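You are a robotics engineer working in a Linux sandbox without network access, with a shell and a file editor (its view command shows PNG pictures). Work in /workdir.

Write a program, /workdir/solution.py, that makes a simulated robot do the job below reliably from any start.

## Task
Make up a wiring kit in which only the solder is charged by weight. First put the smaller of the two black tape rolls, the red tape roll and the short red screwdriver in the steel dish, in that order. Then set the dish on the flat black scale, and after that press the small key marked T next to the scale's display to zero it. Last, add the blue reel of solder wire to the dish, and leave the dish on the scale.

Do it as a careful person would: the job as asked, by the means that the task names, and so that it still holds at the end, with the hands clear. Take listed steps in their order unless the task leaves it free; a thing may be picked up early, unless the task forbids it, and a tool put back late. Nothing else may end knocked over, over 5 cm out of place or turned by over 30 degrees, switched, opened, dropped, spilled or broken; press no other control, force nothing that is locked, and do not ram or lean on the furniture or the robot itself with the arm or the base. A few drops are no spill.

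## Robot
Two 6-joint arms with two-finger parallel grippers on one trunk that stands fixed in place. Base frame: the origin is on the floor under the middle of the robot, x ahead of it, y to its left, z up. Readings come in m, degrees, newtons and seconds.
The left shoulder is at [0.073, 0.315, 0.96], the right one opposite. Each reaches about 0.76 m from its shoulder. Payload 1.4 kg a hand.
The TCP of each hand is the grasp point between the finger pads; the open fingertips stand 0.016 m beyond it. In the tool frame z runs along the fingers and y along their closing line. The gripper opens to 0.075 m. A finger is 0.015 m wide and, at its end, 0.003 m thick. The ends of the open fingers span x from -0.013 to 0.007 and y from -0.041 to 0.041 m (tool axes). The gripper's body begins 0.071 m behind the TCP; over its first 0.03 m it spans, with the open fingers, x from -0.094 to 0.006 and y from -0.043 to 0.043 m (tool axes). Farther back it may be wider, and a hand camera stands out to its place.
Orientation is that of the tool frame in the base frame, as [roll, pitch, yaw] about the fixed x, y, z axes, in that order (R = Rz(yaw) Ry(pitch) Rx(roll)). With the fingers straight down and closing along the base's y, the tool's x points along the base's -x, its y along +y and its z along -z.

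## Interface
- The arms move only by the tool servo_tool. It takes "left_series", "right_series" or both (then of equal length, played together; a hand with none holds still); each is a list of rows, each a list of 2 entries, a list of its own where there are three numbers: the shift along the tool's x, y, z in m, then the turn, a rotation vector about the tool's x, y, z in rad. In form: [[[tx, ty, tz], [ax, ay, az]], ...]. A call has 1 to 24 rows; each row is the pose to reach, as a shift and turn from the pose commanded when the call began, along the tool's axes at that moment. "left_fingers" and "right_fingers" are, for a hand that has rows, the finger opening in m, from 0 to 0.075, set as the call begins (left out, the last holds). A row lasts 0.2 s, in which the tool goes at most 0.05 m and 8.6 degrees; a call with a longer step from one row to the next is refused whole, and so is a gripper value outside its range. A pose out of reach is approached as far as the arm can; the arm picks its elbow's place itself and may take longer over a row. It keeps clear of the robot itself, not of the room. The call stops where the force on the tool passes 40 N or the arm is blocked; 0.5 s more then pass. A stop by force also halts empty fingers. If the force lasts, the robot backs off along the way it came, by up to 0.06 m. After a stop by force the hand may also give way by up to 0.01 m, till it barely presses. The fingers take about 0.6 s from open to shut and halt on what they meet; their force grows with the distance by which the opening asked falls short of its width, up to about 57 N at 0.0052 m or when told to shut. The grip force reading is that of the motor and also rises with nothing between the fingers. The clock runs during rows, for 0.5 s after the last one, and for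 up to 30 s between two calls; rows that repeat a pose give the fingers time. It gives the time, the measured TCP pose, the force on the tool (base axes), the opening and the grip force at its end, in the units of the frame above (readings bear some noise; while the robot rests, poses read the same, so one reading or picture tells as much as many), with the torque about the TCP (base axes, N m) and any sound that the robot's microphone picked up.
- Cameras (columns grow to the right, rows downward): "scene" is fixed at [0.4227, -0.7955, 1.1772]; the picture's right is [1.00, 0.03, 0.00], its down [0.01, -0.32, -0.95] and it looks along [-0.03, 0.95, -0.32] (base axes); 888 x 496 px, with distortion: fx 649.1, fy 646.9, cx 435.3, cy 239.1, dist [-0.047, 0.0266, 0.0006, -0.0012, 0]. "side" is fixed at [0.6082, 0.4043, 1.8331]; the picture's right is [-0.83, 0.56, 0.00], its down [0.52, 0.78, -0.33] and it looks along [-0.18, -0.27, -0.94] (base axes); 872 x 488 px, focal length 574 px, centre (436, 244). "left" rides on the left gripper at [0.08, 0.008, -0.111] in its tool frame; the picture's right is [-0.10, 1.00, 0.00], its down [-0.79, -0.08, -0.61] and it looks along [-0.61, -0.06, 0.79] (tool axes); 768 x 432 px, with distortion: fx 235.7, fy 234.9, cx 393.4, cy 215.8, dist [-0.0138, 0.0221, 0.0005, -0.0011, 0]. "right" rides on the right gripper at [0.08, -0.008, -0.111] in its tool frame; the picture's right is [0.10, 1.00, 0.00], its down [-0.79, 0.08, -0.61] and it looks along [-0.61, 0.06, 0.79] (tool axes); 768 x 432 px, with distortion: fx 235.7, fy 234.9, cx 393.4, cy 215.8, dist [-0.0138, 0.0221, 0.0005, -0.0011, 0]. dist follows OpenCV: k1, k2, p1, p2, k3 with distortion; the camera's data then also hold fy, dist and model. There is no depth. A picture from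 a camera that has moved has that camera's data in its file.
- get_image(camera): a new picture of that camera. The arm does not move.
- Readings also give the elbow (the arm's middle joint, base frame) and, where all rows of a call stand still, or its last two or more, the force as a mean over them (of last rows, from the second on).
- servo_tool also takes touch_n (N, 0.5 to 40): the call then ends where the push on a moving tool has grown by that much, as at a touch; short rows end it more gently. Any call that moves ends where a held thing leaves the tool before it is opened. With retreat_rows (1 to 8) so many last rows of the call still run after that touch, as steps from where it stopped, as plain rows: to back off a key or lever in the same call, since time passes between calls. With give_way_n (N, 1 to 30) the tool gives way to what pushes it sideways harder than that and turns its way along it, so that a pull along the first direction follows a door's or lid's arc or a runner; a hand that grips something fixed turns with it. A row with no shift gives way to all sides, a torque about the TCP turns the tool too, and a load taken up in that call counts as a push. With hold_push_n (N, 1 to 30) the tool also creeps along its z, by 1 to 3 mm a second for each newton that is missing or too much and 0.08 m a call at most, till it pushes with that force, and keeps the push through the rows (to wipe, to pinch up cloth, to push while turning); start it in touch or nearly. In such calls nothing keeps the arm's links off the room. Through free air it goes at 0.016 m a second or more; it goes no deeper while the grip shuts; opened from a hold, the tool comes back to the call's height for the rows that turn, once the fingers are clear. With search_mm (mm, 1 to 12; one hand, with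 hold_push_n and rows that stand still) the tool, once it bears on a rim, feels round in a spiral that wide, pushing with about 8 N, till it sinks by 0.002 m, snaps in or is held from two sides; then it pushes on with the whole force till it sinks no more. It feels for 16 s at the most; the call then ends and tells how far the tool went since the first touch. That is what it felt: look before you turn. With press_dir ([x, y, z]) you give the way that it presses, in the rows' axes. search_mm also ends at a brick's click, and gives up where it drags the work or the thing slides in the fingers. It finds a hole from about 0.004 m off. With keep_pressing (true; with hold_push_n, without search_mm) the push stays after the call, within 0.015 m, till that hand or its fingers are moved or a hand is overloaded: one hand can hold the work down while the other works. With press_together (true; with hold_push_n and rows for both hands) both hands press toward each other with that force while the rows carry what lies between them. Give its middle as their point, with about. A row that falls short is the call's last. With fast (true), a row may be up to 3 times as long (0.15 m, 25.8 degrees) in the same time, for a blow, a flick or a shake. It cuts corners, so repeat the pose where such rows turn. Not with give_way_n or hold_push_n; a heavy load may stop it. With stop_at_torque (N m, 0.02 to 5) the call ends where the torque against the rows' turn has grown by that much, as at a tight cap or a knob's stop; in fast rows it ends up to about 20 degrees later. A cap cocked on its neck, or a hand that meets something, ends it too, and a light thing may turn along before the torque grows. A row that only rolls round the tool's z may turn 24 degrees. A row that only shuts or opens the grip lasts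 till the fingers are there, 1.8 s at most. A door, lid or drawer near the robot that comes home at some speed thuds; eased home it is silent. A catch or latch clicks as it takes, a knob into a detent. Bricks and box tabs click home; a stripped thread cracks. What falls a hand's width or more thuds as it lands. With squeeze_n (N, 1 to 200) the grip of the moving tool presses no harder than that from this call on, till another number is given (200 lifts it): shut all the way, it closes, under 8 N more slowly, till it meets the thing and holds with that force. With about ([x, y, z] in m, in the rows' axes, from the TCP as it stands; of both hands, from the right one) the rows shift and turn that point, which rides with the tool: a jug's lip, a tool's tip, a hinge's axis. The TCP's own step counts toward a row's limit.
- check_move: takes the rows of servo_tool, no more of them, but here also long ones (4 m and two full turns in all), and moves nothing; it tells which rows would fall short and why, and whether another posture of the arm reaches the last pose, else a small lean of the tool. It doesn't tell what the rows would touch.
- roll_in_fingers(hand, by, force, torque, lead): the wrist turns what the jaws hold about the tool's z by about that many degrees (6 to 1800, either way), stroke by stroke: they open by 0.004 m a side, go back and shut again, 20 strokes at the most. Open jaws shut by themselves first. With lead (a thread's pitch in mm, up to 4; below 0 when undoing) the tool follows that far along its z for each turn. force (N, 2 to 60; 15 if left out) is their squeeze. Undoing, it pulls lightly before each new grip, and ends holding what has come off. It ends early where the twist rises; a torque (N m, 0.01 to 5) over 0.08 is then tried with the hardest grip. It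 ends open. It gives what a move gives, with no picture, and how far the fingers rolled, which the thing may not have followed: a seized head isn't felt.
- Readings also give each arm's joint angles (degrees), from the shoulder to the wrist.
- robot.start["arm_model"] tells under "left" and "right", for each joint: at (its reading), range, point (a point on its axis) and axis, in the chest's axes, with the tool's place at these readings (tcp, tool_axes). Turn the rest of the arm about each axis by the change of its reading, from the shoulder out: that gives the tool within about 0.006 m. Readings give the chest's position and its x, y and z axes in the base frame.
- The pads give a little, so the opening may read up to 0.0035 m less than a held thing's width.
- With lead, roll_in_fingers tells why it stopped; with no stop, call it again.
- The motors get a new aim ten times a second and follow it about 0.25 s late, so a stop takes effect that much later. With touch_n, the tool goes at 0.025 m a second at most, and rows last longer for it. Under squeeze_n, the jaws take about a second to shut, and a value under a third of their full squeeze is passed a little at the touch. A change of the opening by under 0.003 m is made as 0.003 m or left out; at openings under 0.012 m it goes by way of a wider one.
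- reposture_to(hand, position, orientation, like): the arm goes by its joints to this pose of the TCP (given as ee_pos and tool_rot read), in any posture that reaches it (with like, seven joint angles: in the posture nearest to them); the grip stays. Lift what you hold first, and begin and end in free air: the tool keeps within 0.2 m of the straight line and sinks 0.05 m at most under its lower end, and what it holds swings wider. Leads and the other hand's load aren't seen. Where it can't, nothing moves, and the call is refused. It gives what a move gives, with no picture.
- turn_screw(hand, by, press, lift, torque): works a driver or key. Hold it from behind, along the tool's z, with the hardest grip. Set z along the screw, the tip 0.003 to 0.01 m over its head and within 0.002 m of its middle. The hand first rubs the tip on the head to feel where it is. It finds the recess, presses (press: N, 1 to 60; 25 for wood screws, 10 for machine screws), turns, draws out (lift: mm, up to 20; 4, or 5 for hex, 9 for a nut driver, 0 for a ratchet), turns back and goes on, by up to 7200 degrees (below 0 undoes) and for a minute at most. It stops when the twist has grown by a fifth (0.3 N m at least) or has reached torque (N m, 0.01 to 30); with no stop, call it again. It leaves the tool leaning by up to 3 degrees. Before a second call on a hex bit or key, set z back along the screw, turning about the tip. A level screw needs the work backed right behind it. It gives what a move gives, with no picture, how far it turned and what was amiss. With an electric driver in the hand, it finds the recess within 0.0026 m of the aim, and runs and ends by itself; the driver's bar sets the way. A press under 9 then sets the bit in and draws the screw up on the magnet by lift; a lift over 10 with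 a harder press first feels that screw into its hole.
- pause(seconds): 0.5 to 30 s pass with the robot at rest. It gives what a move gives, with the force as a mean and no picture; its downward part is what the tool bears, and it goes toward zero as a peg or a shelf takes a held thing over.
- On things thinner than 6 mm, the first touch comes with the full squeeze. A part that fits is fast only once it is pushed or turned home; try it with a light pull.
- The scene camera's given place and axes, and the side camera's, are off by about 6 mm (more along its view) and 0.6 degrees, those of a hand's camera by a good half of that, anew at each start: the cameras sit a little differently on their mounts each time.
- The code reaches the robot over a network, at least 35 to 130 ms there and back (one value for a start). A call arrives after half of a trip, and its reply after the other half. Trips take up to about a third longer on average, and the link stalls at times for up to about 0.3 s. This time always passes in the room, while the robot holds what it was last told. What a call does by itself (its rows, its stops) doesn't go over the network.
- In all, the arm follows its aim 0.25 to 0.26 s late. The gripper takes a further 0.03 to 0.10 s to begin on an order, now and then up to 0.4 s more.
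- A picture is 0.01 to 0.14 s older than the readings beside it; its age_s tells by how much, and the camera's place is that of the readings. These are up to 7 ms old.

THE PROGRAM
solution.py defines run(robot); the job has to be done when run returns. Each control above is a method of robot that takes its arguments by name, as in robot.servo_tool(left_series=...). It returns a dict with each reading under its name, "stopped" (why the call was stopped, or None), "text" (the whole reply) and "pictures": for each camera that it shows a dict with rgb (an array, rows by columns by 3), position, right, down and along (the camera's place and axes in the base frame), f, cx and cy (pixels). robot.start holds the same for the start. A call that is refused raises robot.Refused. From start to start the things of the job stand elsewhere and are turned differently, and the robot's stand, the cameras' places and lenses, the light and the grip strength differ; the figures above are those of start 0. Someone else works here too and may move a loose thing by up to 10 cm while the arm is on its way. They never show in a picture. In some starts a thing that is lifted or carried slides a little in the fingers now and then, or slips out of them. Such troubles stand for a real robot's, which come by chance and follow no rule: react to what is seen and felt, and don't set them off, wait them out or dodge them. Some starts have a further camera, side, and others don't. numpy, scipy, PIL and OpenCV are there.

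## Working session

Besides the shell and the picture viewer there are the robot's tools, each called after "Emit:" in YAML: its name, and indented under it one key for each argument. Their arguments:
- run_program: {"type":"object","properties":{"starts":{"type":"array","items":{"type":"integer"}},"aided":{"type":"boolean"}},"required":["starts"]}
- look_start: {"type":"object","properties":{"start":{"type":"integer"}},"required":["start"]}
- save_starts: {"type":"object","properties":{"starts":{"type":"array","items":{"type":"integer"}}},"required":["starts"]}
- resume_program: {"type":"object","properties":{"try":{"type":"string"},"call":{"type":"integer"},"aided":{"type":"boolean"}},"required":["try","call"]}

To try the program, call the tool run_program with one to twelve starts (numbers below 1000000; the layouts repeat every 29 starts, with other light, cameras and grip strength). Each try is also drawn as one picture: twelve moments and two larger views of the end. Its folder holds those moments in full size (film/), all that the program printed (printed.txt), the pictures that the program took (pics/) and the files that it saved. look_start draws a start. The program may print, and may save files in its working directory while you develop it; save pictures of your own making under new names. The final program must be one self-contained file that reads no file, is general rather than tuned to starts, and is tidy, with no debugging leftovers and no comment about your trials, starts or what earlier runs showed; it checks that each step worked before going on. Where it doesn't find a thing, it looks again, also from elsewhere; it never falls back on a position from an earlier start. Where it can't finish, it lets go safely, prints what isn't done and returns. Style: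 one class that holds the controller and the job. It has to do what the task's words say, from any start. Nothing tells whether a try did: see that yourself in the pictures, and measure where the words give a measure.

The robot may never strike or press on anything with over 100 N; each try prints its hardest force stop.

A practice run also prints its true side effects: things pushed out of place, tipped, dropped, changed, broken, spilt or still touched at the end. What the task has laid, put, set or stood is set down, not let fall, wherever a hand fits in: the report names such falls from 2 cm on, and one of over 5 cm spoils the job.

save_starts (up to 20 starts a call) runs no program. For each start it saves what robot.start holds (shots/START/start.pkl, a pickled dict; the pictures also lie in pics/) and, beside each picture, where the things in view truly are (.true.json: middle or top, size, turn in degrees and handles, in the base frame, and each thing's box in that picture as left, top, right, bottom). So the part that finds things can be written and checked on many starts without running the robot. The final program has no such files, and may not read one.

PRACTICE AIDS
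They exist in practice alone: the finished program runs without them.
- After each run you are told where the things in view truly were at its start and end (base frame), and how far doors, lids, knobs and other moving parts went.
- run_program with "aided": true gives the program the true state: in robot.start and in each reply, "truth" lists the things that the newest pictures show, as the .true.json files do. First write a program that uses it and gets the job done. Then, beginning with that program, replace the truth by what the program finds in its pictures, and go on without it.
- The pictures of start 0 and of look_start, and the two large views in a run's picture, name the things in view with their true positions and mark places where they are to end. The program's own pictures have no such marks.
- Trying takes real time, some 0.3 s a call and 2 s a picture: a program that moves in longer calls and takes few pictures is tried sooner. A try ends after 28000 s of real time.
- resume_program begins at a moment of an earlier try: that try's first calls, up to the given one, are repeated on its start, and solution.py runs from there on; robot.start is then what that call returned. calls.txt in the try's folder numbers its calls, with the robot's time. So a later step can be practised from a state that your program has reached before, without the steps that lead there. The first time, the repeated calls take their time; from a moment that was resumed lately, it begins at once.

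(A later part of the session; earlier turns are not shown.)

```bash
cd /workdir && cat src/b_camera.py src/c_things.py
```

```text
# ----------------------------------------------------------------- cameras

def camera_pose(shot):
    axes = np.transpose([shot["right"], shot["down"], shot["along"]])
    return make_pose(Rotation.from_matrix(axes).as_matrix(), shot["position"])


def project(view, points):
    """Pixels of points of the base frame; far outside the picture for points behind the camera."""
    local = np.float32(view.pose[:3, :3].T @ (points.reshape(-1, 3) - view.pose[:3, 3]).T)
    x, y = np.clip(local[:2] / np.maximum(local[2], 1e-4), -3, 3)
    k1, k2, p1, p2, k3 = view.dist.tolist()
    (fx, _, cx), (_, fy, cy), _ = view.lens.tolist()
    r2 = x * x + y * y
    radial = 1 + r2 * (k1 + r2 * (k2 + r2 * k3)) + 2 * (p2 * x + p1 * y)
    pixels = np.stack([fx * (x * radial + p2 * r2) + cx, fy * (y * radial + p1 * r2) + cy], -1)
    return pixels.reshape(points.shape[:-1] + (2,))


def sight_lines(view, pixels):
    """Unit rays through the pixels, in the camera's axes."""
    flat = cv2.undistortPointsIter(np.array(pixels, float).reshape(-1, 1, 2), view.lens, view.dist,
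                                   None, None, (cv2.TERM_CRITERIA_COUNT, 20, 0))[:, 0]
    return unit(np.c_[flat, np.ones(len(flat))])


def sample(image, pixels):
    """The image's values at a two-dimensional array of pixels; 0 outside it."""
    return cv2.remap(image, pixels, None, cv2.INTER_LINEAR)


def plane_grid(low, high, step, height):
    """Points of a level plane; x grows along the rows and y along the columns."""
    x, y = np.meshgrid(np.arange(low[0], high[0], step), np.arange(low[1], high[1], step))
    return np.stack([x, y, np.full_like(x, height)], -1)


def gripper_parts(gap):
    """Corners of the convex parts of the gripper, in the tool frame."""
    parts = [lattice([-0.094, FINGER_BACK], [-0.05, 0.05], [-0.064, -0.095]),
             lattice([-0.075, 0], [-0.034, 0.034], [-0.08, -0.16])]
    for side in (-1, 1):
        sections = [lattice([far, FINGER_BACK], [side * gap / 2, side * (gap / 2 + thick)], [z])
                    for z, far, thick in FINGER]
        parts += [np.concatenate(pair) for pair in zip(sections, sections[1:])]
    return parts


def clear_part(view, mount, parts):
    """Mask of the pixels that these convex parts, which ride with the tool, do not hide."""
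    mask = np.ones(view.rgb.shape[:2], np.float32)
    for part in parts:
        corners = project(Record(pose=mount, lens=view.lens, dist=view.dist), part)
        cv2.fillConvexPoly(mask, cv2.convexHull(np.int32(corners.round())), 0)
    return cv2.erode(mask, np.ones((5, 5)))


def find_fingertips(views):
    """Rays to the tips of the open fingers, which are what stays dark in all pictures of one hand."""
    view, tips = views[0], []
    for expected in project(Record(pose=view.mount, lens=view.lens, dist=view.dist), FINGERTIPS):
        left, top = expected.astype(int) - 22
        patch = np.percentile([each.rgb[top:top + 45, left:left + 45].max(2) for each in views], 80, axis=0)
        patch = cv2.resize(patch, None, fx=4, fy=4, interpolation=cv2.INTER_CUBIC)
        dark = patch < (np.percentile(patch, 3) + np.median(patch)) / 2
        labels = ndimage.label(dark)[0]
        rows, columns = np.nonzero(labels == np.bincount(labels[-1][dark[-1]], minlength=2).argmax())
        end = rows <= rows.min() + 4
        tips.append([left + (columns[end].mean() - 1.5) / 4, top + (rows[end].mean() - 1.5) / 4])
    return sight_lines(view, tips)


def find_features(view, height):
    """SIFT features of the picture as seen from straight above, so that all views can be compared."""
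    centre = view.pose[:3, 3]
    above = centre[2] - height
    step = 0.7 * above / view.lens[0, 0]
    grid = plane_grid(centre - 1.9 * above - 0.05, centre + 1.9 * above + 0.05, 10 * step, height)
    seen = grid[sample(view.clear, project(view, grid)) > 0]
    grid = plane_grid(seen.min(0), seen.max(0) + step, step, height)
    pixels = project(view, grid)
    plan = sample(cv2.cvtColor(view.rgb, cv2.COLOR_RGB2GRAY), pixels)
    usable = cv2.erode(sample(view.clear, pixels), np.ones((9, 9)))
    keys, looks = cv2.SIFT_create(2000, contrastThreshold=0.015).detectAndCompute(plan, np.uint8(usable > 0.99))
    if not keys:
        return Record(places=np.zeros((0, 3)), rays=np.zeros((0, 3)), looks=np.zeros((0, 128)))
    places = grid[0, 0] + np.array([[*np.subtract(key.pt, 0.25), 0] for key in keys]) * step
    return Record(places=places, rays=sight_lines(view, project(view, places)),
                  looks=np.sqrt(looks / looks.sum(1, keepdims=True)))


def match_features(one, other):
    """Index pairs of features that look alike and fit one motion of the camera."""
    none = np.zeros((0, 2), int)
    if min(len(one.places), len(other.places)) < 15:
        return none
    similarity = one.looks @ other.looks.T
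    similarity[cdist(one.places, other.places) > 0.12] = 0
    first, second = np.arange(len(similarity)), similarity.argmax(1)
    best, mutual = similarity.max(1), similarity.argmax(0)[second] == first
    similarity[first, second] = 0
    pairs = np.c_[first, second][mutual & (1 - best < 0.64 * (1 - similarity.max(1)))]
    if len(pairs) < 15:
        return none
    flat = [rays[:, :2] / rays[:, 2:] for rays in (one.rays[pairs[:, 0]], other.rays[pairs[:, 1]])]
    fits = cv2.findEssentialMat(*flat, np.eye(3), cv2.USAC_MAGSAC, 0.999, 0.005)[1]
    return pairs[fits.ravel() > 0] if fits is not None and fits.sum() >= 15 else none


def link_features(features):
    """For every feature, numbered through all pictures: its picture and its landmark (-1: none)."""
    starts = np.cumsum([0] + [len(found.places) for found in features])
    links = np.concatenate([match_features(features[i], features[j]) + [starts[i], starts[j]]
                            for i in range(len(features)) for j in range(i)])
    graph = sparse.coo_matrix((np.ones(len(links)), links.T), shape=(starts[-1], starts[-1]))
    group = sparse.csgraph.connected_components(graph, directed=False)[1]
    picture = np.repeat(np.arange(len(features)), np.diff(starts))
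    sightings = np.bincount(group)
    sound = (sightings > 1) & (sightings == np.bincount(np.unique(np.c_[group, picture], axis=0)[:, 0]))
    return picture, np.where(sound, np.cumsum(sound) - 1, -1)[group]


def ray_misfit(poses, rays, points):
    """Angles between rays and their points, in units of the pixel noise, with their slopes for camera and point."""
    offsets = points - poses[..., :3, 3]
    towards, seen = unit(offsets), (poses[..., :3, :3] @ rays[..., None])[..., 0]
    by_point = (np.eye(3) - towards[:, :, None] * towards[:, None, :]) / norm(offsets, axis=1)[:, None, None]
    by_camera = np.concatenate([-by_point, skew(seen)], 2)
    return (towards - seen) / RAY_NOISE, by_camera / RAY_NOISE, by_point / RAY_NOISE


def block_matrix(blocks, columns, count):
    """Sparse matrix with one block in each block row."""
    rows, height, width = blocks.shape
    return sparse.bsr_matrix((blocks, columns, np.arange(rows + 1)), shape=(rows * height, count * width)).tocsr()


def slopes(function, at):
    """A function's value and its Jacobian."""
    value = function(at)
    return value, np.transpose([(function(at + step) - value) / 1e-6 for step in 1e-6 * np.eye(len(at))])


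# ------------------------------------------------------------------ things

def ring(radius, count=24, depth=0.0):
    return radius * direction(np.arange(count) * 360 / count) - depth * UP


def patch(xs, ys):
    return lattice(xs, ys, [0])


def drum(radius, height):
    depths = np.linspace(0, height, 5)
    return np.concatenate([ring(share * radius, 40, depth) for share in (0.3, 0.7, 1) for depth in depths])


def box_edge(half_x, half_y, corner, grow):
    """Points along the straight sides of a rectangle, moved outward by grow."""
    along = np.linspace(-1, 1, 5)
    return np.r_[patch(along * (half_x - corner), [-half_y - grow, half_y + grow]),
                 patch([-half_x - grow, half_x + grow], along * (half_y - corner))]


def handle_side(side, grow):
    """Points along one side of the screwdriver's handle, moved outward by grow."""
    along, radius = np.array(HANDLE).T
    return np.c_[along, side * (radius + grow), 0 * along]


def cue(channel, absent, present, at, against=None):
    """Evidence for a thing: a channel's value at its points, or the contrast with other points."""
    return Record(channel=channel, middle=(absent + present) / 2, half=(present - absent) / 2, count=len(at),
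                  points=at if against is None else np.r_[at, against])


def pale_ring(absent, present, radius, beside, sectors):
    """One cue for each sector of a ring that is paler than the ring beside it."""
    return [cue("light", absent, present, at, against)
            for at, against in zip(np.split(ring(radius), sectors), np.split(ring(beside), sectors))]


# A thing's origin is the middle of its top face; for the screwdriver, the thickest place of its handle's axis,
# with x toward the blade; for the scale, the middle of its display, with x toward the key. The reel's x points
# to where the stiff end of its wire stands out.
HANDLE = [(-0.013, 0.0105), (-0.006, 0.013), (0.002, 0.0135), (0.010, 0.012), (0.018, 0.0095), (0.028, 0.0075),
          (0.038, 0.0085)]                      # places along the screwdriver and its radius there
SHANK = [(0.048, 0.003), (0.056, 0.003), (0.064, 0.003), (0.072, 0.003)]
BUTT, FERRULE = -0.019, 0.044                   # the two ends of the handle
SCALE_MIDDLE, SCALE_HALF = np.array([0.0, 0.0857, 0.0]), np.array([0.085, 0.11])
KEY = np.array([0.055, 0.0, 0.003])
DISH_RIM, DISH_FLOOR, DISH_DEPTH = 0.0745, 0.063, 0.028     # two radii, and from the rim down to the floor
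DISH_HEIGHT, DISH_FLARE = 0.043, 20
WIRE = np.linspace([0.029, -0.0017, 0.003], [0.038, -0.010, 0.018], 15)
ROLL_SIDES = {"black tape": 50, "red tape": -55}            # degrees round the dish from its far side
KIT = ["black tape", "red tape", "screwdriver"]

# weight: in newtons. spare: the fingertips' room over the bench in a grasp. turns: headings tried in a search.
# A likeness over "sure" tells a thing from all else on the bench; one over "faint" shows that it lies, partly
# covered, in the dish.
THINGS = {
    "black tape": Record(
        radius=0.023, height=0.019, weight=0.2, spare=0.004, turns=1, sure=0.56, faint=0.41,
        solid=drum(0.023, 0.019),
        cues=[cue("light", 0.0, 0.2, ring(0.0176, 16), ring(0.021, 16)),
              *pale_ring(0.03, 0.17, 0.0176, 0.021, 4), *pale_ring(0.0, 0.12, 0.0176, 0.0143, 2),
              cue("light", 0.8, 0.5, ring(0.021, 12)), cue("red", 0.4, 0.2, ring(0.021, 12))]),
    "red tape": Record(
        radius=0.0285, height=0.016, weight=0.2, spare=0.007, turns=1, sure=0.48, faint=0.29,
        solid=drum(0.0285, 0.016),
        cues=[cue("red", 0.2, 0.5, ring(0.0235, 12)), cue("red", 0.0, 0.45, ring(0.0265), ring(0.0305)),
              cue("red", 0.0, 0.45, ring(0.0215), ring(0.0172)), cue("red", 0.45, 0.25, ring(0.007, 6))]),
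    "screwdriver": Record(
        radius=0.0135, height=0.0135, weight=0.4, spare=0.004, turns=24, sure=0.6, faint=0.46,
        solid=np.concatenate([ring(radius, 12)[:, [2, 0, 1]] + [along, 0, 0] for along, radius in HANDLE + SHANK]),
        cues=[cue("red", 0.2, 0.5, ring(0.007, 8)),
              cue("red", 0.2, 0.5, patch([0.02, 0.028, 0.036], [-0.003, 0.003])),
              *[cue("red", 0.2, 0.5, patch([-0.006, 0, 0.006], [side * 0.009])) for side in (-1, 1)],
              *[cue("red", 0.0, 0.55, handle_side(side, -0.002), handle_side(side, 0.003)) for side in (-1, 1)],
              *[cue("red", 0.0, 0.55, patch([inside], [-0.003, 0.003]), patch([outside], [-0.003, 0.003]))
                for inside, outside in ((BUTT + 0.003, BUTT - 0.008), (FERRULE - 0.003, FERRULE + 0.007))],
              cue("thin", 0.02, 0.12, patch(np.arange(0.05, 0.071, 0.004), [0]))]),
    "reel": Record(
        radius=0.026, height=0.028, weight=1.1, spare=0.004, turns=1, sure=0.58, faint=0.3,
        solid=np.r_[drum(0.026, 0.028), WIRE],
        cues=[cue("blue", 0.05, 0.25, ring(0.0215, 12)), cue("blue", 0.0, 0.3, ring(0.019), ring(0.015)),
              cue("blue", 0.0, 0.3, ring(0.0245), ring(0.028)), cue("light", 0.6, 0.9, ring(0.0135, 8))]),
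    "dish": Record(
        radius=DISH_RIM, height=DISH_HEIGHT, weight=3.9, turns=1, sure=0.56,
        solid=np.concatenate([*np.linspace(ring(DISH_RIM, 120), ring(DISH_FLOOR, 120, DISH_DEPTH), 8),
                              *[ring(share * DISH_FLOOR, 150, DISH_HEIGHT) for share in (0.3, 0.65, 1)]]),
        cues=[cue("edge", 0.0, 0.08, ring(DISH_RIM)),
              cue("across", 0.0, 0.2, ring(DISH_RIM - 0.002, 48), ring(DISH_RIM + 0.002, 48)),
              cue("edge", 0.0, 0.05, ring(DISH_RIM, 48), ring(DISH_RIM + 0.005, 48)),
              cue("edge", 0.0, 0.08, ring(DISH_FLOOR, 36, DISH_DEPTH)),
              cue("colour", 0.4, 0.2, ring(0.07, 16, 0.005))]),
    "scale": Record(
        radius=0.06, height=0.018, turns=36, sure=0.56,
        solid=SCALE_MIDDLE + patch(*np.linspace(-SCALE_HALF, SCALE_HALF, 40).T),
        cues=[cue("green", 0.0, 0.04, patch([-0.008, 0.008], [-0.008, 0.008])),
              cue("light", 0.0, 0.5, box_edge(0.03, 0.012, 0.003, -0.0012), box_edge(0.03, 0.012, 0.003, 0.0012)),
              cue("light", 0.0, 0.3, box_edge(0.03, 0.012, 0.005, -0.003), box_edge(0.03, 0.012, 0.005, 0.006)),
              cue("light", 0.8, 0.5, patch([-0.06, -0.045, 0.04, 0.07], [0.02, 0.035])),
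              cue("light", 0.0, 0.25, *[KEY + patch([-0.003, 0, 0.003], [y]) for y in (0.0035, 0.012)])]),
}
# In the dish the red roll's hole, which is its last cue, may be covered.
COVERED = {"red tape": Record(**vars(THINGS["red tape"]) | {"cues": THINGS["red tape"].cues[:-1]})}
SCALE_OUTLINE = [cue("light", 0.0, 0.25, SCALE_MIDDLE + box_edge(*SCALE_HALF, 0.02, 0.005),
                     SCALE_MIDDLE + box_edge(*SCALE_HALF, 0.02, -0.005))]


def add_channels(view, bench):
    """Colour channels of a picture, balanced on the brightest part of the bench."""
    pixels = project(view, plane_grid(*WORKSPACE, 0.005, bench))
    colours = sample(view.rgb, pixels)[sample(view.clear, pixels) > 0.99].astype(np.float32)
    view.white = np.maximum(np.median(colours[colours.min(1) >= np.percentile(colours.min(1), 85)], axis=0), 120)
    tone = view.rgb / view.white
    red, green, blue = cv2.split(tone)
    most, least, light = tone.max(2), tone.min(2), np.sqrt(tone.mean(2))
    view.channels = {"light": light, "across": light,
                     "edge": np.hypot(cv2.Sobel(light, -1, 1, 0), cv2.Sobel(light, -1, 0, 1)) / 8,
                     "thin": cv2.dilate(np.abs(light - cv2.medianBlur(light, 5)), np.ones((2, 2))),
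                     "red": (red - green - 0.7 * np.abs(green - blue)) / (red + 0.12),
                     "blue": (blue - red) / (blue + 0.12), "colour": (most - least) / (most + 0.25),
                     "green": (green - (red + blue) / 2) / (green + 0.12) * (least > 0.6 * most)}


def view_worth(offsets):
    """How much a camera at these offsets from a thing tells about it: the nearer and steeper, the more."""
    distance = norm(offsets, axis=-1)
    return np.clip(offsets[..., 2] / distance - 0.3, 0, 1) * np.minimum(0.3 / distance, 1.5) ** 2


def likeness(cues, poses, views):
    """From 0 to 1: how well all the cues are met at each pose, over the views that show it."""
    met, seen = np.zeros((2, len(cues), len(poses)))
    for view in views:
        worth = view_worth(view.pose[:3, 3] - poses[:, :3, 3])
        near = np.flatnonzero(worth > 0.1)
        for index, each in enumerate(cues if len(near) else []):
            pixels = project(view, transform(poses[near], each.points))
            value, clear = sample(view.channels[each.channel], pixels), sample(view.clear, pixels) > 0.99
            if len(each.points) > each.count:
                value = value[:, :each.count] - value[:, each.count:]
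                clear = clear[:, :each.count] & clear[:, each.count:]
            value = np.abs(value) if each.channel == "across" else value
            evidence = 0.5 + 0.5 * np.tanh((value - each.middle) / each.half)
            met[index, near] += worth[near] * (clear * evidence).mean(1)
            seen[index, near] += worth[near] * clear.mean(1)
    return np.exp(np.log((met + 0.01) / (seen + 0.08)).mean(0))


def refine(cues, pose, views, reach):
    """Climb to the best pose nearby; reach is the first step for each part of a shift and turn."""
    random = np.random.default_rng(0)
    for shrink in (1, 1, 0.6, 0.6, 0.4, 0.25, 0.15, 0.1):
        poses = np.r_[[pose], nudged(pose, shrink * random.uniform(-1, 1, (100, 6)) * reach)]
        scores = likeness(cues, poses, views)
        pose = poses[scores.argmax()]
    return pose, scores.max()


def region(low, high, heights):
    """The places to try in a search of a rectangle."""
    return lattice(np.arange(low[0], high[0], 0.003), np.arange(low[1], high[1], 0.003), heights)


def search(thing, views, places):
    """The best pose for a thing at or near these places, and its likeness there."""
    def scored(cues, poses):
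        return np.concatenate([likeness(cues, part, views) for part in np.array_split(poses, len(poses) // 5000 + 1)])

    places = places[np.argsort(-scored(thing.cues[:1], level_pose(places)))[:max(300, len(places) // 80)]]
    poses = level_pose(places[:, None], np.arange(thing.turns) * 360 / thing.turns).reshape(-1, 4, 4)
    scores, found = scored(thing.cues, poses), []
    for _ in range(3):
        best = poses[scores.argmax()]
        found.append(refine(thing.cues, best, views, [0.002, 0.002, 0, 0, 0, 0.09 * (thing.turns > 1)]))
        scores[norm(difference(poses, best) * [1, 1, 1, 0, 0, 0.02], axis=1) < 0.014] = 0
    pose, score = max(found, key=lambda candidate: candidate[1])
    if thing is THINGS["reel"]:
        poses = level_pose(pose[:3, 3], np.arange(0, 360, 3))
        pose = poses[likeness([cue("thin", 0.02, 0.12, WIRE)], poses, views).argmax()]
    return pose, score


def shows_zero(scale, view):
    """Whether the writing on the display is as narrow as "0 g": ink beside its middle, none toward its ends."""
    pose, score = refine(THINGS["scale"].cues, scale, [view], [0.002, 0.002, 0, 0, 0, 0.03])
    face = plane_grid((-0.027, -0.0075), (0.027, 0.0075), 0.0005, 0)
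    light = sample(view.channels["light"], project(view, transform(pose, face)))
    ink = cv2.morphologyEx(light, cv2.MORPH_BLACKHAT, np.ones((1, 11))).mean(0)
    middle, ends = ([ink[np.abs(face[0, :, 0] - side * place) < half].mean() for side in (-1, 1)]
                    for place, half in ((0.009, 0.005), (0.022, 0.004)))
    return score > 0.5 and min(middle) > 0.04 and max(ends) < 0.2 * min(middle)


# ----------------------------------------------------------------- clutter

def clutter_votes(view):
    """For each pixel, a little above 0 where something stands in the way and down to -1 where the bench is bare."""
    tone = view.rgb / view.white
    pale = np.clip((tone.min(2) - 0.4) / 0.2, 0, 1) * np.clip((tone.min(2) / (tone.max(2) + 1e-3) - 0.6) / 0.15, 0, 1)
    small = cv2.resize(view.rgb, None, fx=0.25, fy=0.25, interpolation=cv2.INTER_AREA)
    ground = cv2.resize(cv2.medianBlur(small, 27), view.rgb.shape[1::-1]) / view.white
    even = np.clip(2 - np.abs(np.sqrt(tone) - np.sqrt(ground)).max(2) / 0.1, 0, 1)
    bare = np.float32(np.maximum(pale, even * np.where(ground.max(2) > 0.4, 1, 0.35)))
    bare = cv2.dilate(cv2.erode(bare, np.ones((5, 5))), np.ones((3, 3)))
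    return (0.2 - 1.2 * bare) * view.clear


def find_clutter(views, bench):
    """Points that fill whatever stands on the bench: the space through which no picture shows it bare."""
    cells = np.float32(plane_grid(*WORKSPACE, 0.004, bench) + np.arange(0.004, 0.16, 0.005)[:, None, None, None] * UP)
    rows = cells.reshape(-1, cells.shape[2], 3)
    filled = sum(sample(clutter_votes(view), project(view, rows)) for view in views).reshape(cells.shape[:3]) > 0.7
    cores = ndimage.binary_erosion(filled[6:], np.ones((1, 3, 3)))      # thin streaks over low things have none
    filled[6:] = ndimage.binary_dilation(cores, np.ones((3, 3, 3)), iterations=3, mask=filled[6:])
    labels = ndimage.label(filled, np.ones((3, 3, 3)))[0]
    sizes = np.bincount(labels.ravel())[labels] * filled
    real = sizes > np.where(np.isin(labels, labels[:6]), 20, 250)       # a small speck must stand on the bench
    points = cells[np.logical_or.accumulate(real[::-1])[::-1]]
    tall = points[points[:, 2] > bench + 0.145]                         # may go on above the mapped space
    return np.concatenate([points] + [tall + rise * UP for rise in np.arange(0.02, 0.15, 0.02)])


def fence_behind(scale, outward):
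    """Points for a wall beyond the scale's far, outer edges; a pale wall does not show in the clutter."""
    middle = transform(scale, SCALE_MIDDLE[None])[0]
    offsets = lattice(np.arange(0.02, 0.22, 0.01), outward * np.arange(0.05, 0.22, 0.01), np.arange(0, 0.24, 0.01))
    return middle + offsets[(np.abs(offsets @ scale[:3, :2]) > SCALE_HALF + 0.005).any(1)]


def gripper_outline(gap):
    """Points on the fingers, the body and the camera, in the tool frame."""
    parts = [lattice(np.linspace(-0.094, FINGER_BACK, 6), np.linspace(-0.05, 0.05, 6), [-0.064]),
             lattice([-0.08, -0.044, -0.005], [-0.036, 0, 0.036], [-0.1, -0.14, -0.18]),
             lattice([0.066, 0.083, 0.103], [-0.025, 0, 0.025], [-0.098, -0.117, -0.136]),
             lattice([0.025, 0.045], [0], [-0.12])]
    ends, fars, thicks = np.array(FINGER[::-1]).T
    for z in (FINGER_END, 0.009, 0.002, -0.006, -0.015, -0.025, -0.036, -0.047):
        outer = gap / 2 + np.interp(z, ends, thicks)
        parts.append(lattice(np.linspace(np.interp(z, ends, fars), FINGER_BACK, 3), [-outer, outer], [z]))
    return np.concatenate(parts)


def crowding(poses, outline, obstacles, bench, margin):
    """For each pose of the tool and each point of its outline, how far it comes within the margin of anything."""
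    points = transform(poses, outline)
    distance = obstacles.query(points, distance_upper_bound=np.max(margin))[0]
    distance = np.minimum(distance, points[..., 2] - bench + 0.006)
    return np.maximum(1 - distance / margin, 0) ** 3
```

```bash
cd /workdir && cat src/f_motion.py src/g_plan.py
```

```text
class WiringKit:
    """The controller and the job."""

    def __init__(self, robot):
        self.robot, self.reply = robot, robot.start
        chest = make_pose(np.transpose(self.reply["chest axes"]), self.reply["chest position"])
        self.arms = {}
        for hand in HANDS:
            arm = self.arms[hand] = read_arm(self.reply["arm_model"][hand], chest)
            arm.command = self.reading(hand)
            arm.mount = np.linalg.inv(arm.command) @ camera_pose(self.reply["pictures"][hand])
            arm.errors, arm.residual = np.zeros(18), np.zeros(6)
        self.bench, self.clutter, self.landmarks = BENCH_GUESS, None, None
        self.poses, self.missing, self.hidden, self.outward = {}, set(THINGS), set(), None
        self.active, self.target, self.held, self.zeroed = None, None, None, False
        self.failed, self.doubted, self.mishaps = [], {}, 0

    # ---------------------------------------------------------------- motion

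    def reading(self, hand):
        rotation = Rotation.from_euler("xyz", self.reply[hand + "_tool_rot"], degrees=True)
        return make_pose(rotation.as_matrix(), self.reply[hand + "_ee_pos"])

    def angles(self, hand):
        return np.radians(self.reply[hand + "_joint angles"])[JOINTS]

    def gap(self, hand):
        return self.reply[hand + "_finger_gap"]

    def tool(self, hand):
        """Where the tool truly is."""
        arm = self.arms[hand]
        return nudged(true_tool(arm, self.angles(hand), self.reading(hand), arm.errors), arm.residual)

    def holds(self, hand):
        return self.held is not None and self.held.hand == hand

    def has(self, name):
        return self.held is not None and self.held.name == name

    def above(self, hand, poses, height):
        """The poses so much higher: straight up with a load, else along the fingers' faces."""
        across = poses[..., :3, 1] * (not self.holds(hand))
        way = UP - across * across[..., 2:]
        return shifted(poses, height * way / way[..., 2:])

    def command_for(self, hand, poses):
        """What the arm must be told so that the tool, with what it holds, truly comes to these poses."""
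        arm = self.arms[hand]
        poses = nudged(poses, -arm.residual)
        angles = inverse(arm, poses)[0]
        errors = joint_errors(arm, angles, arm.errors) + (load_sag(arm, angles, self.held) if self.holds(hand) else 0)
        return forward(arm, angles - errors)[0] @ np.linalg.inv(forward(arm, angles)[0]) @ poses

    def send(self, hand, rows, **options):
        """One call of the servo. Returns what went amiss, if anything did."""
        arm, self.active = self.arms[hand], hand
        steps = difference(rows, arm.command).reshape(-1, 2, 3) @ arm.command[:3, :3]
        self.reply = self.robot.servo_tool(**{hand + "_series": steps.tolist()}, **options)
        if self.reply["stopped"]:
            arm.command = self.reading(hand)
            return self.reply["stopped"]
        if "out of reach" in self.reply["text"]:
            arm.command = self.command_for(hand, self.tool(hand))
            return f"the {hand} arm fell short"
        arm.command = rows[-1]
        return None

    def servo(self, hand, commands, speed):
        """Lead the commanded pose through these poses, easing in and out."""
        arm = self.arms[hand]
        corners = np.concatenate([[arm.command], commands])
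        legs = difference(corners[1:], corners[:-1])
        marks = np.r_[0, np.cumsum(np.maximum(norm(legs[:, :3], axis=1), 0.35 * norm(legs[:, 3:], axis=1)) + 1e-9)]
        count = int(1.25 * marks[-1] / (0.2 * speed)) + 1
        time = np.arange(1, count + 1) / count
        place = np.interp(marks[-1] * (time - 0.25 * np.sin(2 * np.pi * time) / (2 * np.pi)), marks, range(len(marks)))
        leg = np.minimum(place.astype(int), len(legs) - 1)
        rows = nudged(corners[leg], legs[leg] * (place - leg)[:, None])
        margins = inverse(arm, np.r_[[arm.command], rows])[1]
        if margins.min() < min(margins[0], 0.5) - 0.1:
            self.fail(commands[-1], f"the way is out of the {hand} arm's reach")
        for batch in np.array_split(rows, -(-count // 24)):
            trouble = self.send(hand, batch)
            if trouble:
                self.hold_still(hand)
                self.fail(commands[-1], trouble)

    def hold_still(self, hand):
        """After a stop the arm's command is not known: give it the one that keeps the tool where it is."""
        pose = self.command_for(hand, self.tool(hand))
        angles = Rotation.from_matrix(pose[:3, :3]).as_euler("xyz", degrees=True)
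        self.reply = self.robot.reposture_to(hand=hand, position=pose[:3, 3].tolist(), orientation=angles.tolist(),
                                             like=self.reply[hand + "_joint angles"])
        self.arms[hand].command = pose

    def fingers(self, hand, opening):
        """Set the opening. Closing jaws can end the call early; the gap tells how it went."""
        self.send(hand, self.arms[hand].command[None], **{hand + "_fingers": float(np.clip(opening, 0, OPEN))})

    def settle(self, hand, goal, tolerance=0.0015, push=FIRM):
        """Make up for the soft joints till the tool is at the goal or bears lightly on something. Returns the rest."""
        arm = self.arms[hand]
        for _ in range(7):
            error = difference(goal, self.tool(hand))
            lag = difference(arm.command, self.command_for(hand, self.tool(hand)))[:3]
            if np.abs(error * [1, 1, 1, 0.06, 0.06, 0.06]).max() < tolerance or lag @ unit(error[:3]) > push:
                break
            self.servo(hand, [nudged(arm.command, error)], 0.05)
        return difference(goal, self.tool(hand))[:3]

    def arc(self, hand, start, end):
        """Poses on the way from start to end when all joints turn evenly, which never leads out of reach."""
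        first, last = inverse(self.arms[hand], np.array([start, end]))[0]
        return forward(self.arms[hand], np.linspace(first, last, WAYPOINTS))[0]

    def level_way(self, hand, start, end):
        """Poses on the straight way from start to end that keep a load level while the wrist rolls evenly."""
        shares = np.linspace(0, 1, WAYPOINTS)
        places = np.linspace(start[:3, 3], end[:3, 3], WAYPOINTS)
        azimuth = bearing(places - self.arms[hand].points[0])
        rolls = wrapped(bearing(np.array([start, end])[:, :3, 1]) - 90 - azimuth[[0, -1]])
        headings = azimuth + np.interp(shares, [0, 1], rolls)
        first, last = level_pose([0, 0, 0], -headings[[0, -1]]) @ [start, end]
        return make_pose((level_pose([0, 0, 0], headings) @ blend(first, last, shares[:, None]))[:, :3, :3], places)

    def swing(self, hand, goal):
        """Go straight to a pose above all clutter."""
        self.servo(hand, self.command_for(hand, self.arc(hand, self.tool(hand), goal)[1:]), 0.18)

    def park(self, hand):
        """Bring a hand out of the way, round the things on the bench once these are known."""
        parked = tool_pose(PARKED[hand][:3], *PARKED[hand][3:])
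        if norm(self.tool(hand)[:3, 3] - parked[:3, 3]) > 0.07:
            move = self.swing if self.clutter is None else self.travel
            move(hand, parked)

    def make_room(self, hand):
        """Park the other hand."""
        self.park(HANDS[1 - HANDS.index(hand)])

    # ----------------------------------------------------------- calibration

    def blinds(self, hand):
        """The convex parts that hide some of a hand camera's picture."""
        return gripper_parts(self.gap(hand)) + self.load(hand)

    def picture(self, hand):
        """A picture from the hand's camera, with its pose as far as it is known."""
        arm = self.arms[hand]
        shot = self.robot.get_image(camera=hand)["pictures"][hand]
        lens = np.array([[shot["f"], 0, shot["cx"]], [0, shot.get("fy", shot["f"]), shot["cy"]], [0, 0, 1]])
        view = Record(hand=hand, rgb=np.asarray(shot["rgb"], np.uint8), lens=lens, mount=arm.mount,
                      dist=np.array(shot.get("dist", [0] * 5), float), angles=self.angles(hand),
                      reading=camera_pose(shot) @ np.linalg.inv(arm.mount))
        view.pose = true_camera(arm, view, arm.errors)
        view.clear = clear_part(view, nudged(arm.mount, arm.errors[12:]), self.blinds(hand))
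        arm.view = view
        return view

    def survey(self, variant):
        """Picture the bench from both hands; each variant does so from other places."""
        views = []
        for hand in HANDS:
            self.park(hand)
        for hand, arm in self.arms.items():
            for place in SURVEY[hand] + variant * np.array([-0.025, 0, 0, 15, 0, 0]):
                self.swing(hand, tool_pose(place[:3], *place[3:]))
                views.append(self.picture(hand))
            self.park(hand)
            arm.tips = find_fingertips([view for view in views if view.hand == hand])
        return views

    def model_misfit(self, views, errors):
        """How badly these arm errors explain the cameras' poses and the fingertips, in units of the spreads."""
        misfits, extras = [], []
        for (hand, arm), own in zip(self.arms.items(), errors.reshape(2, -1)):
            mine = [view for view in views if view.hand == hand]
            stack = Record(mount=arm.mount, angles=np.array([view.angles for view in mine]),
                           reading=np.array([view.reading for view in mine]))
            poses = np.array([view.pose for view in mine])
            misfits.append(difference(poses, true_camera(arm, stack, own)) / POSE_SPREAD)
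            extras += [own / ERROR_SPREAD, ray_misfit(nudged(arm.mount, own[12:]), arm.tips, FINGERTIPS)[0] / 1.5]
        return np.concatenate([part.ravel() for part in misfits + extras])

    def calibrate(self, views):
        """Fit the cameras' poses, the landmarks that they share and the errors of both arms together."""
        features = [find_features(view, self.bench) for view in views]
        picture, landmark = link_features(features)
        used = landmark >= 0
        picture, landmark = picture[used], landmark[used]
        rays, places, looks = (np.concatenate([getattr(found, key) for found in features])[used]
                               for key in ("rays", "places", "looks"))
        count, size = landmark.max() + 1, 6 * len(views)
        points, errors = np.zeros((count, 3)), np.zeros(36)
        points[landmark] = places
        for turn in range(36):
            poses = np.array([view.pose for view in views])
            misfit, by_camera, by_point = ray_misfit(poses[picture], rays, points[landmark])
            weight = (1 + (norm(misfit, axis=1) / max(1.4, 40 * 0.8 ** turn)) ** 2)[:, None, None] ** -0.5
            by_camera, by_point, weighted = by_camera * weight, by_point * weight, (misfit * weight[:, 0]).ravel()
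            firmness = np.tile((10 + 1e5 * 0.6 ** turn) * np.eye(3), (count, 1, 1))
            np.add.at(firmness, landmark, np.swapaxes(by_point, 1, 2) @ by_point)
            give = block_matrix(np.linalg.inv(firmness), np.arange(count), count)
            by_camera = block_matrix(by_camera, picture, len(views) + 6)
            by_point = block_matrix(by_point, landmark, count)
            coupling, pull = by_camera.T @ by_point, by_point.T @ weighted
            model, by_error = slopes(lambda trial: self.model_misfit(views, trial), errors)
            by_model = np.c_[np.eye(len(model), size) / np.tile(POSE_SPREAD, len(views)), by_error]
            normal = (by_camera.T @ by_camera - coupling @ give @ coupling.T).toarray() + by_model.T @ by_model
            step = -np.linalg.solve(normal, by_camera.T @ weighted - coupling @ (give @ pull) + by_model.T @ model)
            points -= (give @ (pull + coupling.T @ step)).reshape(-1, 3)
            errors += step[size:]
            for view, pose in zip(views, nudged(poses, step[:size].reshape(-1, 6))):
                view.pose = pose
        for arm, own in zip(self.arms.values(), errors.reshape(2, -1)):
            arm.errors = own
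        for view in views:
            view.clear = clear_part(view, nudged(view.mount, self.arms[view.hand].errors[12:]), gripper_parts(OPEN))
        fits = norm(misfit, axis=1) < 2.5
        fits &= np.bincount(landmark[fits], minlength=count)[landmark] >= 3
        self.landmarks = Record(points=points[landmark[fits]], looks=looks[fits])
        self.bench = np.percentile(self.landmarks.points[:, 2], 8)       # most of them lie on things

    def look(self, hand):
        """A picture whose pose is fixed by the landmarks in it; this also corrects the arm's model here."""
        arm, view = self.arms[hand], self.picture(hand)
        expected = view.pose
        found, marks = find_features(view, self.bench), self.landmarks
        towards = unit(marks.points - expected[:3, 3]) @ expected[:3, :3]
        similarity = (found.looks @ marks.looks.T) * (found.rays @ towards.T > np.cos(0.06))
        alike = similarity.max(1) > 0.9
        rays, points = found.rays[alike], marks.points[similarity.argmax(1)[alike]]
        for turn in range(15):
            misfit, by_camera, _ = ray_misfit(view.pose, rays, points)
            weight = 0.5 / (1 + (norm(misfit, axis=1) / max(2.5, 20 * 0.75 ** turn)) ** 2)[:, None, None]
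            rows = np.r_[(by_camera * weight).reshape(-1, 6), np.diag(0.5 / POSE_SPREAD)]
            misfits = np.r_[(misfit * weight[:, 0]).ravel(), difference(view.pose, expected) * 0.5 / POSE_SPREAD]
            view.pose = nudged(view.pose, -np.linalg.lstsq(rows, misfits, rcond=None)[0])
        to_tool = np.linalg.inv(nudged(arm.mount, arm.errors[12:]))
        arm.residual = difference(view.pose @ to_tool, expected @ to_tool)
        add_channels(view, self.bench)
        return view

    # -------------------------------------------------------------- planning

    def contents(self):
        """The things that lie in the dish."""
        loose = [name for name in KIT + ["reel"] if not self.has(name)]
        return [name for name in loose if norm((self.poses[name] - self.poses["dish"])[:2, 3]) < DISH_RIM - 0.01]

    def dish_on_scale(self):
        middle = (np.linalg.inv(self.poses["scale"]) @ self.poses["dish"])[:3, 3] - SCALE_MIDDLE
        return (np.abs(middle[:2] - [0, 0.02]) < 0.045).all()

    def load(self, hand):
        """A list with the points of what this hand holds, in the tool frame."""
        return [transform(self.held.pose, THINGS[self.held.name].solid)] if self.holds(hand) else []

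    def outline(self, hand, gap):
        return np.concatenate([gripper_outline(gap)] + [points[::7] for points in self.load(hand)])

    def obstacles(self, *ignored):
        """The clutter and the things of the job, as far as they are at rest."""
        if self.held:
            ignored += (self.held.name, *(self.contents() if self.has("dish") else []))
        solids = [transform(pose, THINGS[name].solid) for name, pose in self.poses.items() if name not in ignored]
        fence = fence_behind(self.poses["scale"], self.outward)
        return KDTree(np.concatenate([self.clutter, fence] + solids), compact_nodes=False, balanced_tree=False)

    def strain(self, hand, poses):
        """A cost for poses near the joints' limits or with the elbow nearly straight; it soars out of reach."""
        angles, margin = inverse(self.arms[hand], poses)
        stretch = np.maximum(50 - np.degrees(angles[..., 2]), 0) / 10
        return stretch ** 2 + np.maximum(1 - margin / 12, 0) ** 2 * 3 + np.maximum(3 - margin, 0) * 5

    def goal_costs(self, hand, goals, gap, *ignored):
        """How awkward each goal is for the hand to come down to."""
        costs = np.maximum(self.strain(hand, goals), self.strain(hand, self.above(hand, goals, HOVER)))
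        for failed in self.failed:
            costs += 3 * np.exp(-(norm(difference(goals, failed) * [20, 20, 20, 2, 2, 2], axis=1)) ** 2)
        near = costs < costs.min() + 30
        outline = self.outline(hand, gap)
        margins = np.where(outline[:, 2] < -0.06, 0.035, 0.018)         # wider for the gripper's body and camera
        costs[near] += crowding(goals[near], outline, self.obstacles(*ignored), self.bench, margins).sum(1)
        return np.where(near, costs, np.inf)

    def travel(self, hand, goal):
        """Go up, across and down to the goal: an empty hand above the clutter, a load no higher than it must."""
        arm, start, loaded = self.arms[hand], self.tool(hand), self.holds(hand)
        way = (self.level_way if loaded and self.has("dish") else self.arc)(hand, start, goal)
        line = np.r_[[start] * 3, way[:-1], [goal] * 4]
        raised = np.r_[0.25, 0.5, 0.75, np.ones(WAYPOINTS), 2 / 3, 1 / 3, 0][:, None]
        lowest = min(start[2, 3], goal[2, 3])
        rise, pull = lattice(np.arange(0, 0.15, 0.015), [0, 0.03, 0.07]).T[:, :, None, None]
        inward = unit((arm.points[0] - line[:, :3, 3]) * [1, 1, 0])
        paths = shifted(line, raised * (np.maximum(lowest + rise - line[:, 2:3, 3], 0) * UP + pull * inward))
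        margin, detour = (0.04, 15) if loaded else (0.055, 8)
        costs = self.strain(hand, paths).max(1) + detour * (rise + pull).ravel()
        closeness = crowding(paths, self.outline(hand, self.gap(hand)), self.obstacles(), self.bench, margin)
        costs += (2.5 * closeness.max(2) + closeness.sum(2) / 10).sum(1)
        if not loaded:                                          # cords and wires are too thin to show in the map
            sweeps = norm(np.diff(paths[..., :2, 3], axis=1), axis=2)
            costs += 200 * (sweeps * np.maximum(self.bench + 0.16 - paths[:, 1:, 2, 3], 0)).sum(1)
        self.servo(hand, self.command_for(hand, paths[costs.argmin()]), 0.08 if loaded else 0.15)

    def viewpoint(self, hand, target, radius, earlier):
        """A free pose from which the hand's camera sees the target well, from another side than the earlier views."""
        arm, tool = self.arms[hand], self.tool(hand)
        spread = np.linspace(-0.14, 0.14, 8)
        places = lattice(target[0] + spread, target[1] + spread, self.bench + np.array([0.14, 0.18]))[:, None]
        turns = bearing(target - arm.points[0]) + np.arange(-90, 91, 30)
        if self.holds(hand):
            turns = level_pose([0, 0, 0], turns - bearing(tool[:3, 1]) + 90) @ tool
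        else:
            turns = tool_pose([0, 0, 0], *lattice(turns, [0, 15, 30], [-25, 0, 25]).T)
        poses = make_pose(turns[:, :3, :3], places).reshape(-1, 4, 4)
        camera = Record(pose=arm.mount, lens=arm.view.lens, dist=arm.view.dist, rgb=arm.view.rgb)
        clear = clear_part(camera, arm.mount, self.blinds(hand))
        round_target = transform(np.linalg.inv(poses), target + ring(radius + 0.01, 12))
        seen = sample(clear, project(camera, round_target)).mean(1)
        offsets = (poses @ arm.mount)[:, :3, 3] - target
        costs = -4 * seen ** 3 * np.sqrt(view_worth(offsets))
        costs += 0.3 * norm(difference(poses, tool) * [3, 3, 3, 1, 1, 1], axis=1)
        for view in earlier:
            costs += 8 * np.maximum(0.55 - norm(unit(offsets) - unit(view.pose[:3, 3] - target), axis=1), 0)
        costs += self.strain(hand, poses)
        best = np.argsort(costs)[:800]
        poses, obstacles = poses[best], self.obstacles()
        costs = costs[best] + crowding(poses, self.outline(hand, self.gap(hand)), obstacles, self.bench, 0.04).sum(1)
        sight = target + offsets[best, None] * np.linspace(0.3, 0.8, 12)[:, None]
        costs += 2 * np.isfinite(obstacles.query(sight, distance_upper_bound=0.012)[0]).any(1)
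        return poses[costs.argmin()]

    def nearest_hand(self, point):
        return min(HANDS, key=lambda hand: norm(self.arms[hand].points[0] - point))

    def plan_grasp(self, name):
        """Hand, pose and opening to take a thing from its sides, with the fingertips just over what it lies on."""
        thing, pose = THINGS[name], self.poses[name]
        hand, opening = self.nearest_hand(self.poses["dish"][:3, 3]), min(2 * thing.radius + 0.02, OPEN)
        if thing.turns == 1:
            angles = lattice(np.arange(0, 360, 10), np.arange(0, 45, 8), [0])
        else:
            headings = bearing(pose[:3, 0]) + np.array([-5, 0, 5, 180])
            angles = lattice(headings, np.arange(0, 58, 3), np.arange(-12, 13, 6))
        turns = tool_pose([0, 0, 0], *angles.T)
        corners = lattice([FINGER[0][1], FINGER_BACK], [-opening / 2, opening / 2], [FINGER_END])
        lowest = transform(turns, corners - PAD)[..., 2].min(1)
        middle = pose[:3, 3] + (0.004 * pose[:3, 0] if thing.turns > 1 else 0)
        grasps = shifted(turns, middle + np.outer(thing.spare - thing.height - lowest, UP) - turns[:, :3, :3] @ PAD)
        costs = self.goal_costs(hand, grasps, opening, name) + (angles[:, 1] / 30) ** 2 + (angles[:, 2] / 12) ** 2
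        if name == "reel":                                      # its wire must not come between pad and reel
            wire = transform(np.linalg.inv(grasps) @ pose, WIRE)
            room = np.maximum(thing.radius - np.abs(wire[..., 1]), wire[..., 0] - FINGER_BACK).min(1)
            costs += (np.maximum(0.02 - room, 0) / 0.005) ** 2
        return hand, grasps[costs.argmin()], opening

    def pinches(self, dish):
        """Poses with the dish's wall between the fingers: a row for each place on the rim, a column for each grip."""
        grips = lattice(np.arange(0, 360, 15), [-1, 1], np.arange(0, 31, 10)).reshape(24, -1, 3)
        around, side, lean = np.moveaxis(grips, -1, 0)
        depth = 0.0104 - 0.006 * np.sin(np.radians(lean[..., None]))
        wall = (np.interp(depth, [0, DISH_DEPTH], [DISH_RIM, DISH_FLOOR]) - 0.003) * direction(around) - depth * UP
        turns = tool_pose([0, 0, 0], around + 90 * side, lean, -DISH_FLARE * side)
        return dish @ shifted(turns, wall - turns[..., :3, :3] @ PINCH)

    def plan_pinch(self):
        """Hand, pose and opening to take the dish by its wall such that it can be set on the scale as well."""
        plans = []
        here, there = self.pinches(self.poses["dish"]), self.pinches(self.seats_on_scale()[0, 0])
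        for hand in HANDS:
            take, leave = (self.goal_costs(hand, poses.reshape(-1, 4, 4), NARROW, "dish").reshape(poses.shape[:2])
                           + self.strain(hand, shifted(poses, 0.08 * UP)) / 3 for poses in (here, there))
            costs = take + leave.min(0)
            plans.append((costs.min(), hand, here.reshape(-1, 4, 4)[costs.argmin()], NARROW))
        return min(plans, key=lambda plan: plan[0])[1:]

    def seats_on_scale(self):
        """Poses for the dish on the scale, clear of display and key: a row for each spot, a column for each turn."""
        spots = SCALE_MIDDLE + patch([0, -0.012], [0.015, 0.005, 0.025]) + THINGS["dish"].height * UP
        return level_pose(transform(self.poses["scale"], spots)[:, None], np.arange(0, 360, 10))

    def seats_in_dish(self, name):
        """Poses for a thing in the dish: the rolls at its far wall, the screwdriver on them, the reel beside."""
        thing, dish = THINGS[name], self.poses["dish"]
        black, red = self.poses["black tape"][:3, 3], self.poses["red tape"][:3, 3]
        if name == "screwdriver":
            turns = bearing(black - red) + np.array([0, -8, 8])
            short = 0.007 * unit(red - black)                   # it slides on toward its blade as it touches down
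            seats = np.r_[level_pose(red + short, turns), level_pose(black - short, turns + 180)]
            return shifted(seats, 0.015 * UP + 0.002 * unit((red + black - 2 * dish[:3, 3]) * [1, 1, 0]))
        spots = patch(*[np.arange(-0.045, 0.046, 0.001)] * 2)
        room = DISH_FLOOR - norm(spots, axis=1) + 0.009 * (name == "reel")      # the sloping wall guides it in
        spots = transform(dish, spots + (thing.height - DISH_DEPTH) * UP)
        for other in self.contents():
            solid = transform(self.poses[other], THINGS[other].solid)
            room = np.minimum(room, cdist(spots[:, :2], solid[:, :2]).min(1))
        if name in ROLL_SIDES:
            wish = direction(bearing(dish[:3, 3]) + self.outward * ROLL_SIDES[name])
            room = np.minimum(room, thing.radius + 0.003) + 0.2 * spots @ wish
        elif room.max() < thing.radius - 0.004 and norm((self.poses["screwdriver"][:3, 3] - red)[:2]) > 0.03:
            return level_pose(red + thing.height * UP, np.arange(0, 360, 10))   # the screwdriver has taken its room
        return level_pose(spots[room.argmax()], np.arange(0, 360, 10))

    def plan_release(self, seats, *ignored):
        """Hand, pose and opening to leave the held thing at one of these poses."""
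        hand, goals = self.held.hand, seats.reshape(-1, 4, 4) @ np.linalg.inv(self.held.pose)
        opening = max(self.gap(hand) + 0.012, NARROW)
        costs = self.goal_costs(hand, goals, opening, *ignored)
        costs += 0.5 * norm(difference(goals, self.tool(hand))[:, 3:], axis=1)
        return hand, goals[costs.argmin()], opening

    def plan_press(self):
        """Hand and pose to set the shut fingers' tips on the key."""
        key = transform(self.poses["scale"], KEY[None])[0]
        hand, angles = self.nearest_hand(key), lattice(np.arange(0, 360, 15), [0, 8, 16, 24], [-16, -8, 0, 8, 16])
        turns = tool_pose([0, 0, 0], *angles.T)
        goals = shifted(turns, key - turns[:, :3, :3] @ [0.001, 0, FINGER_END])
        costs = self.goal_costs(hand, goals, 0, "scale") + (norm(angles[:, 1:], axis=1) / 15) ** 2
        costs += crowding(goals, gripper_outline(0), self.obstacles("scale"), 0, 0.04).sum(1) / 4
        return hand, goals[costs.argmin()]
```

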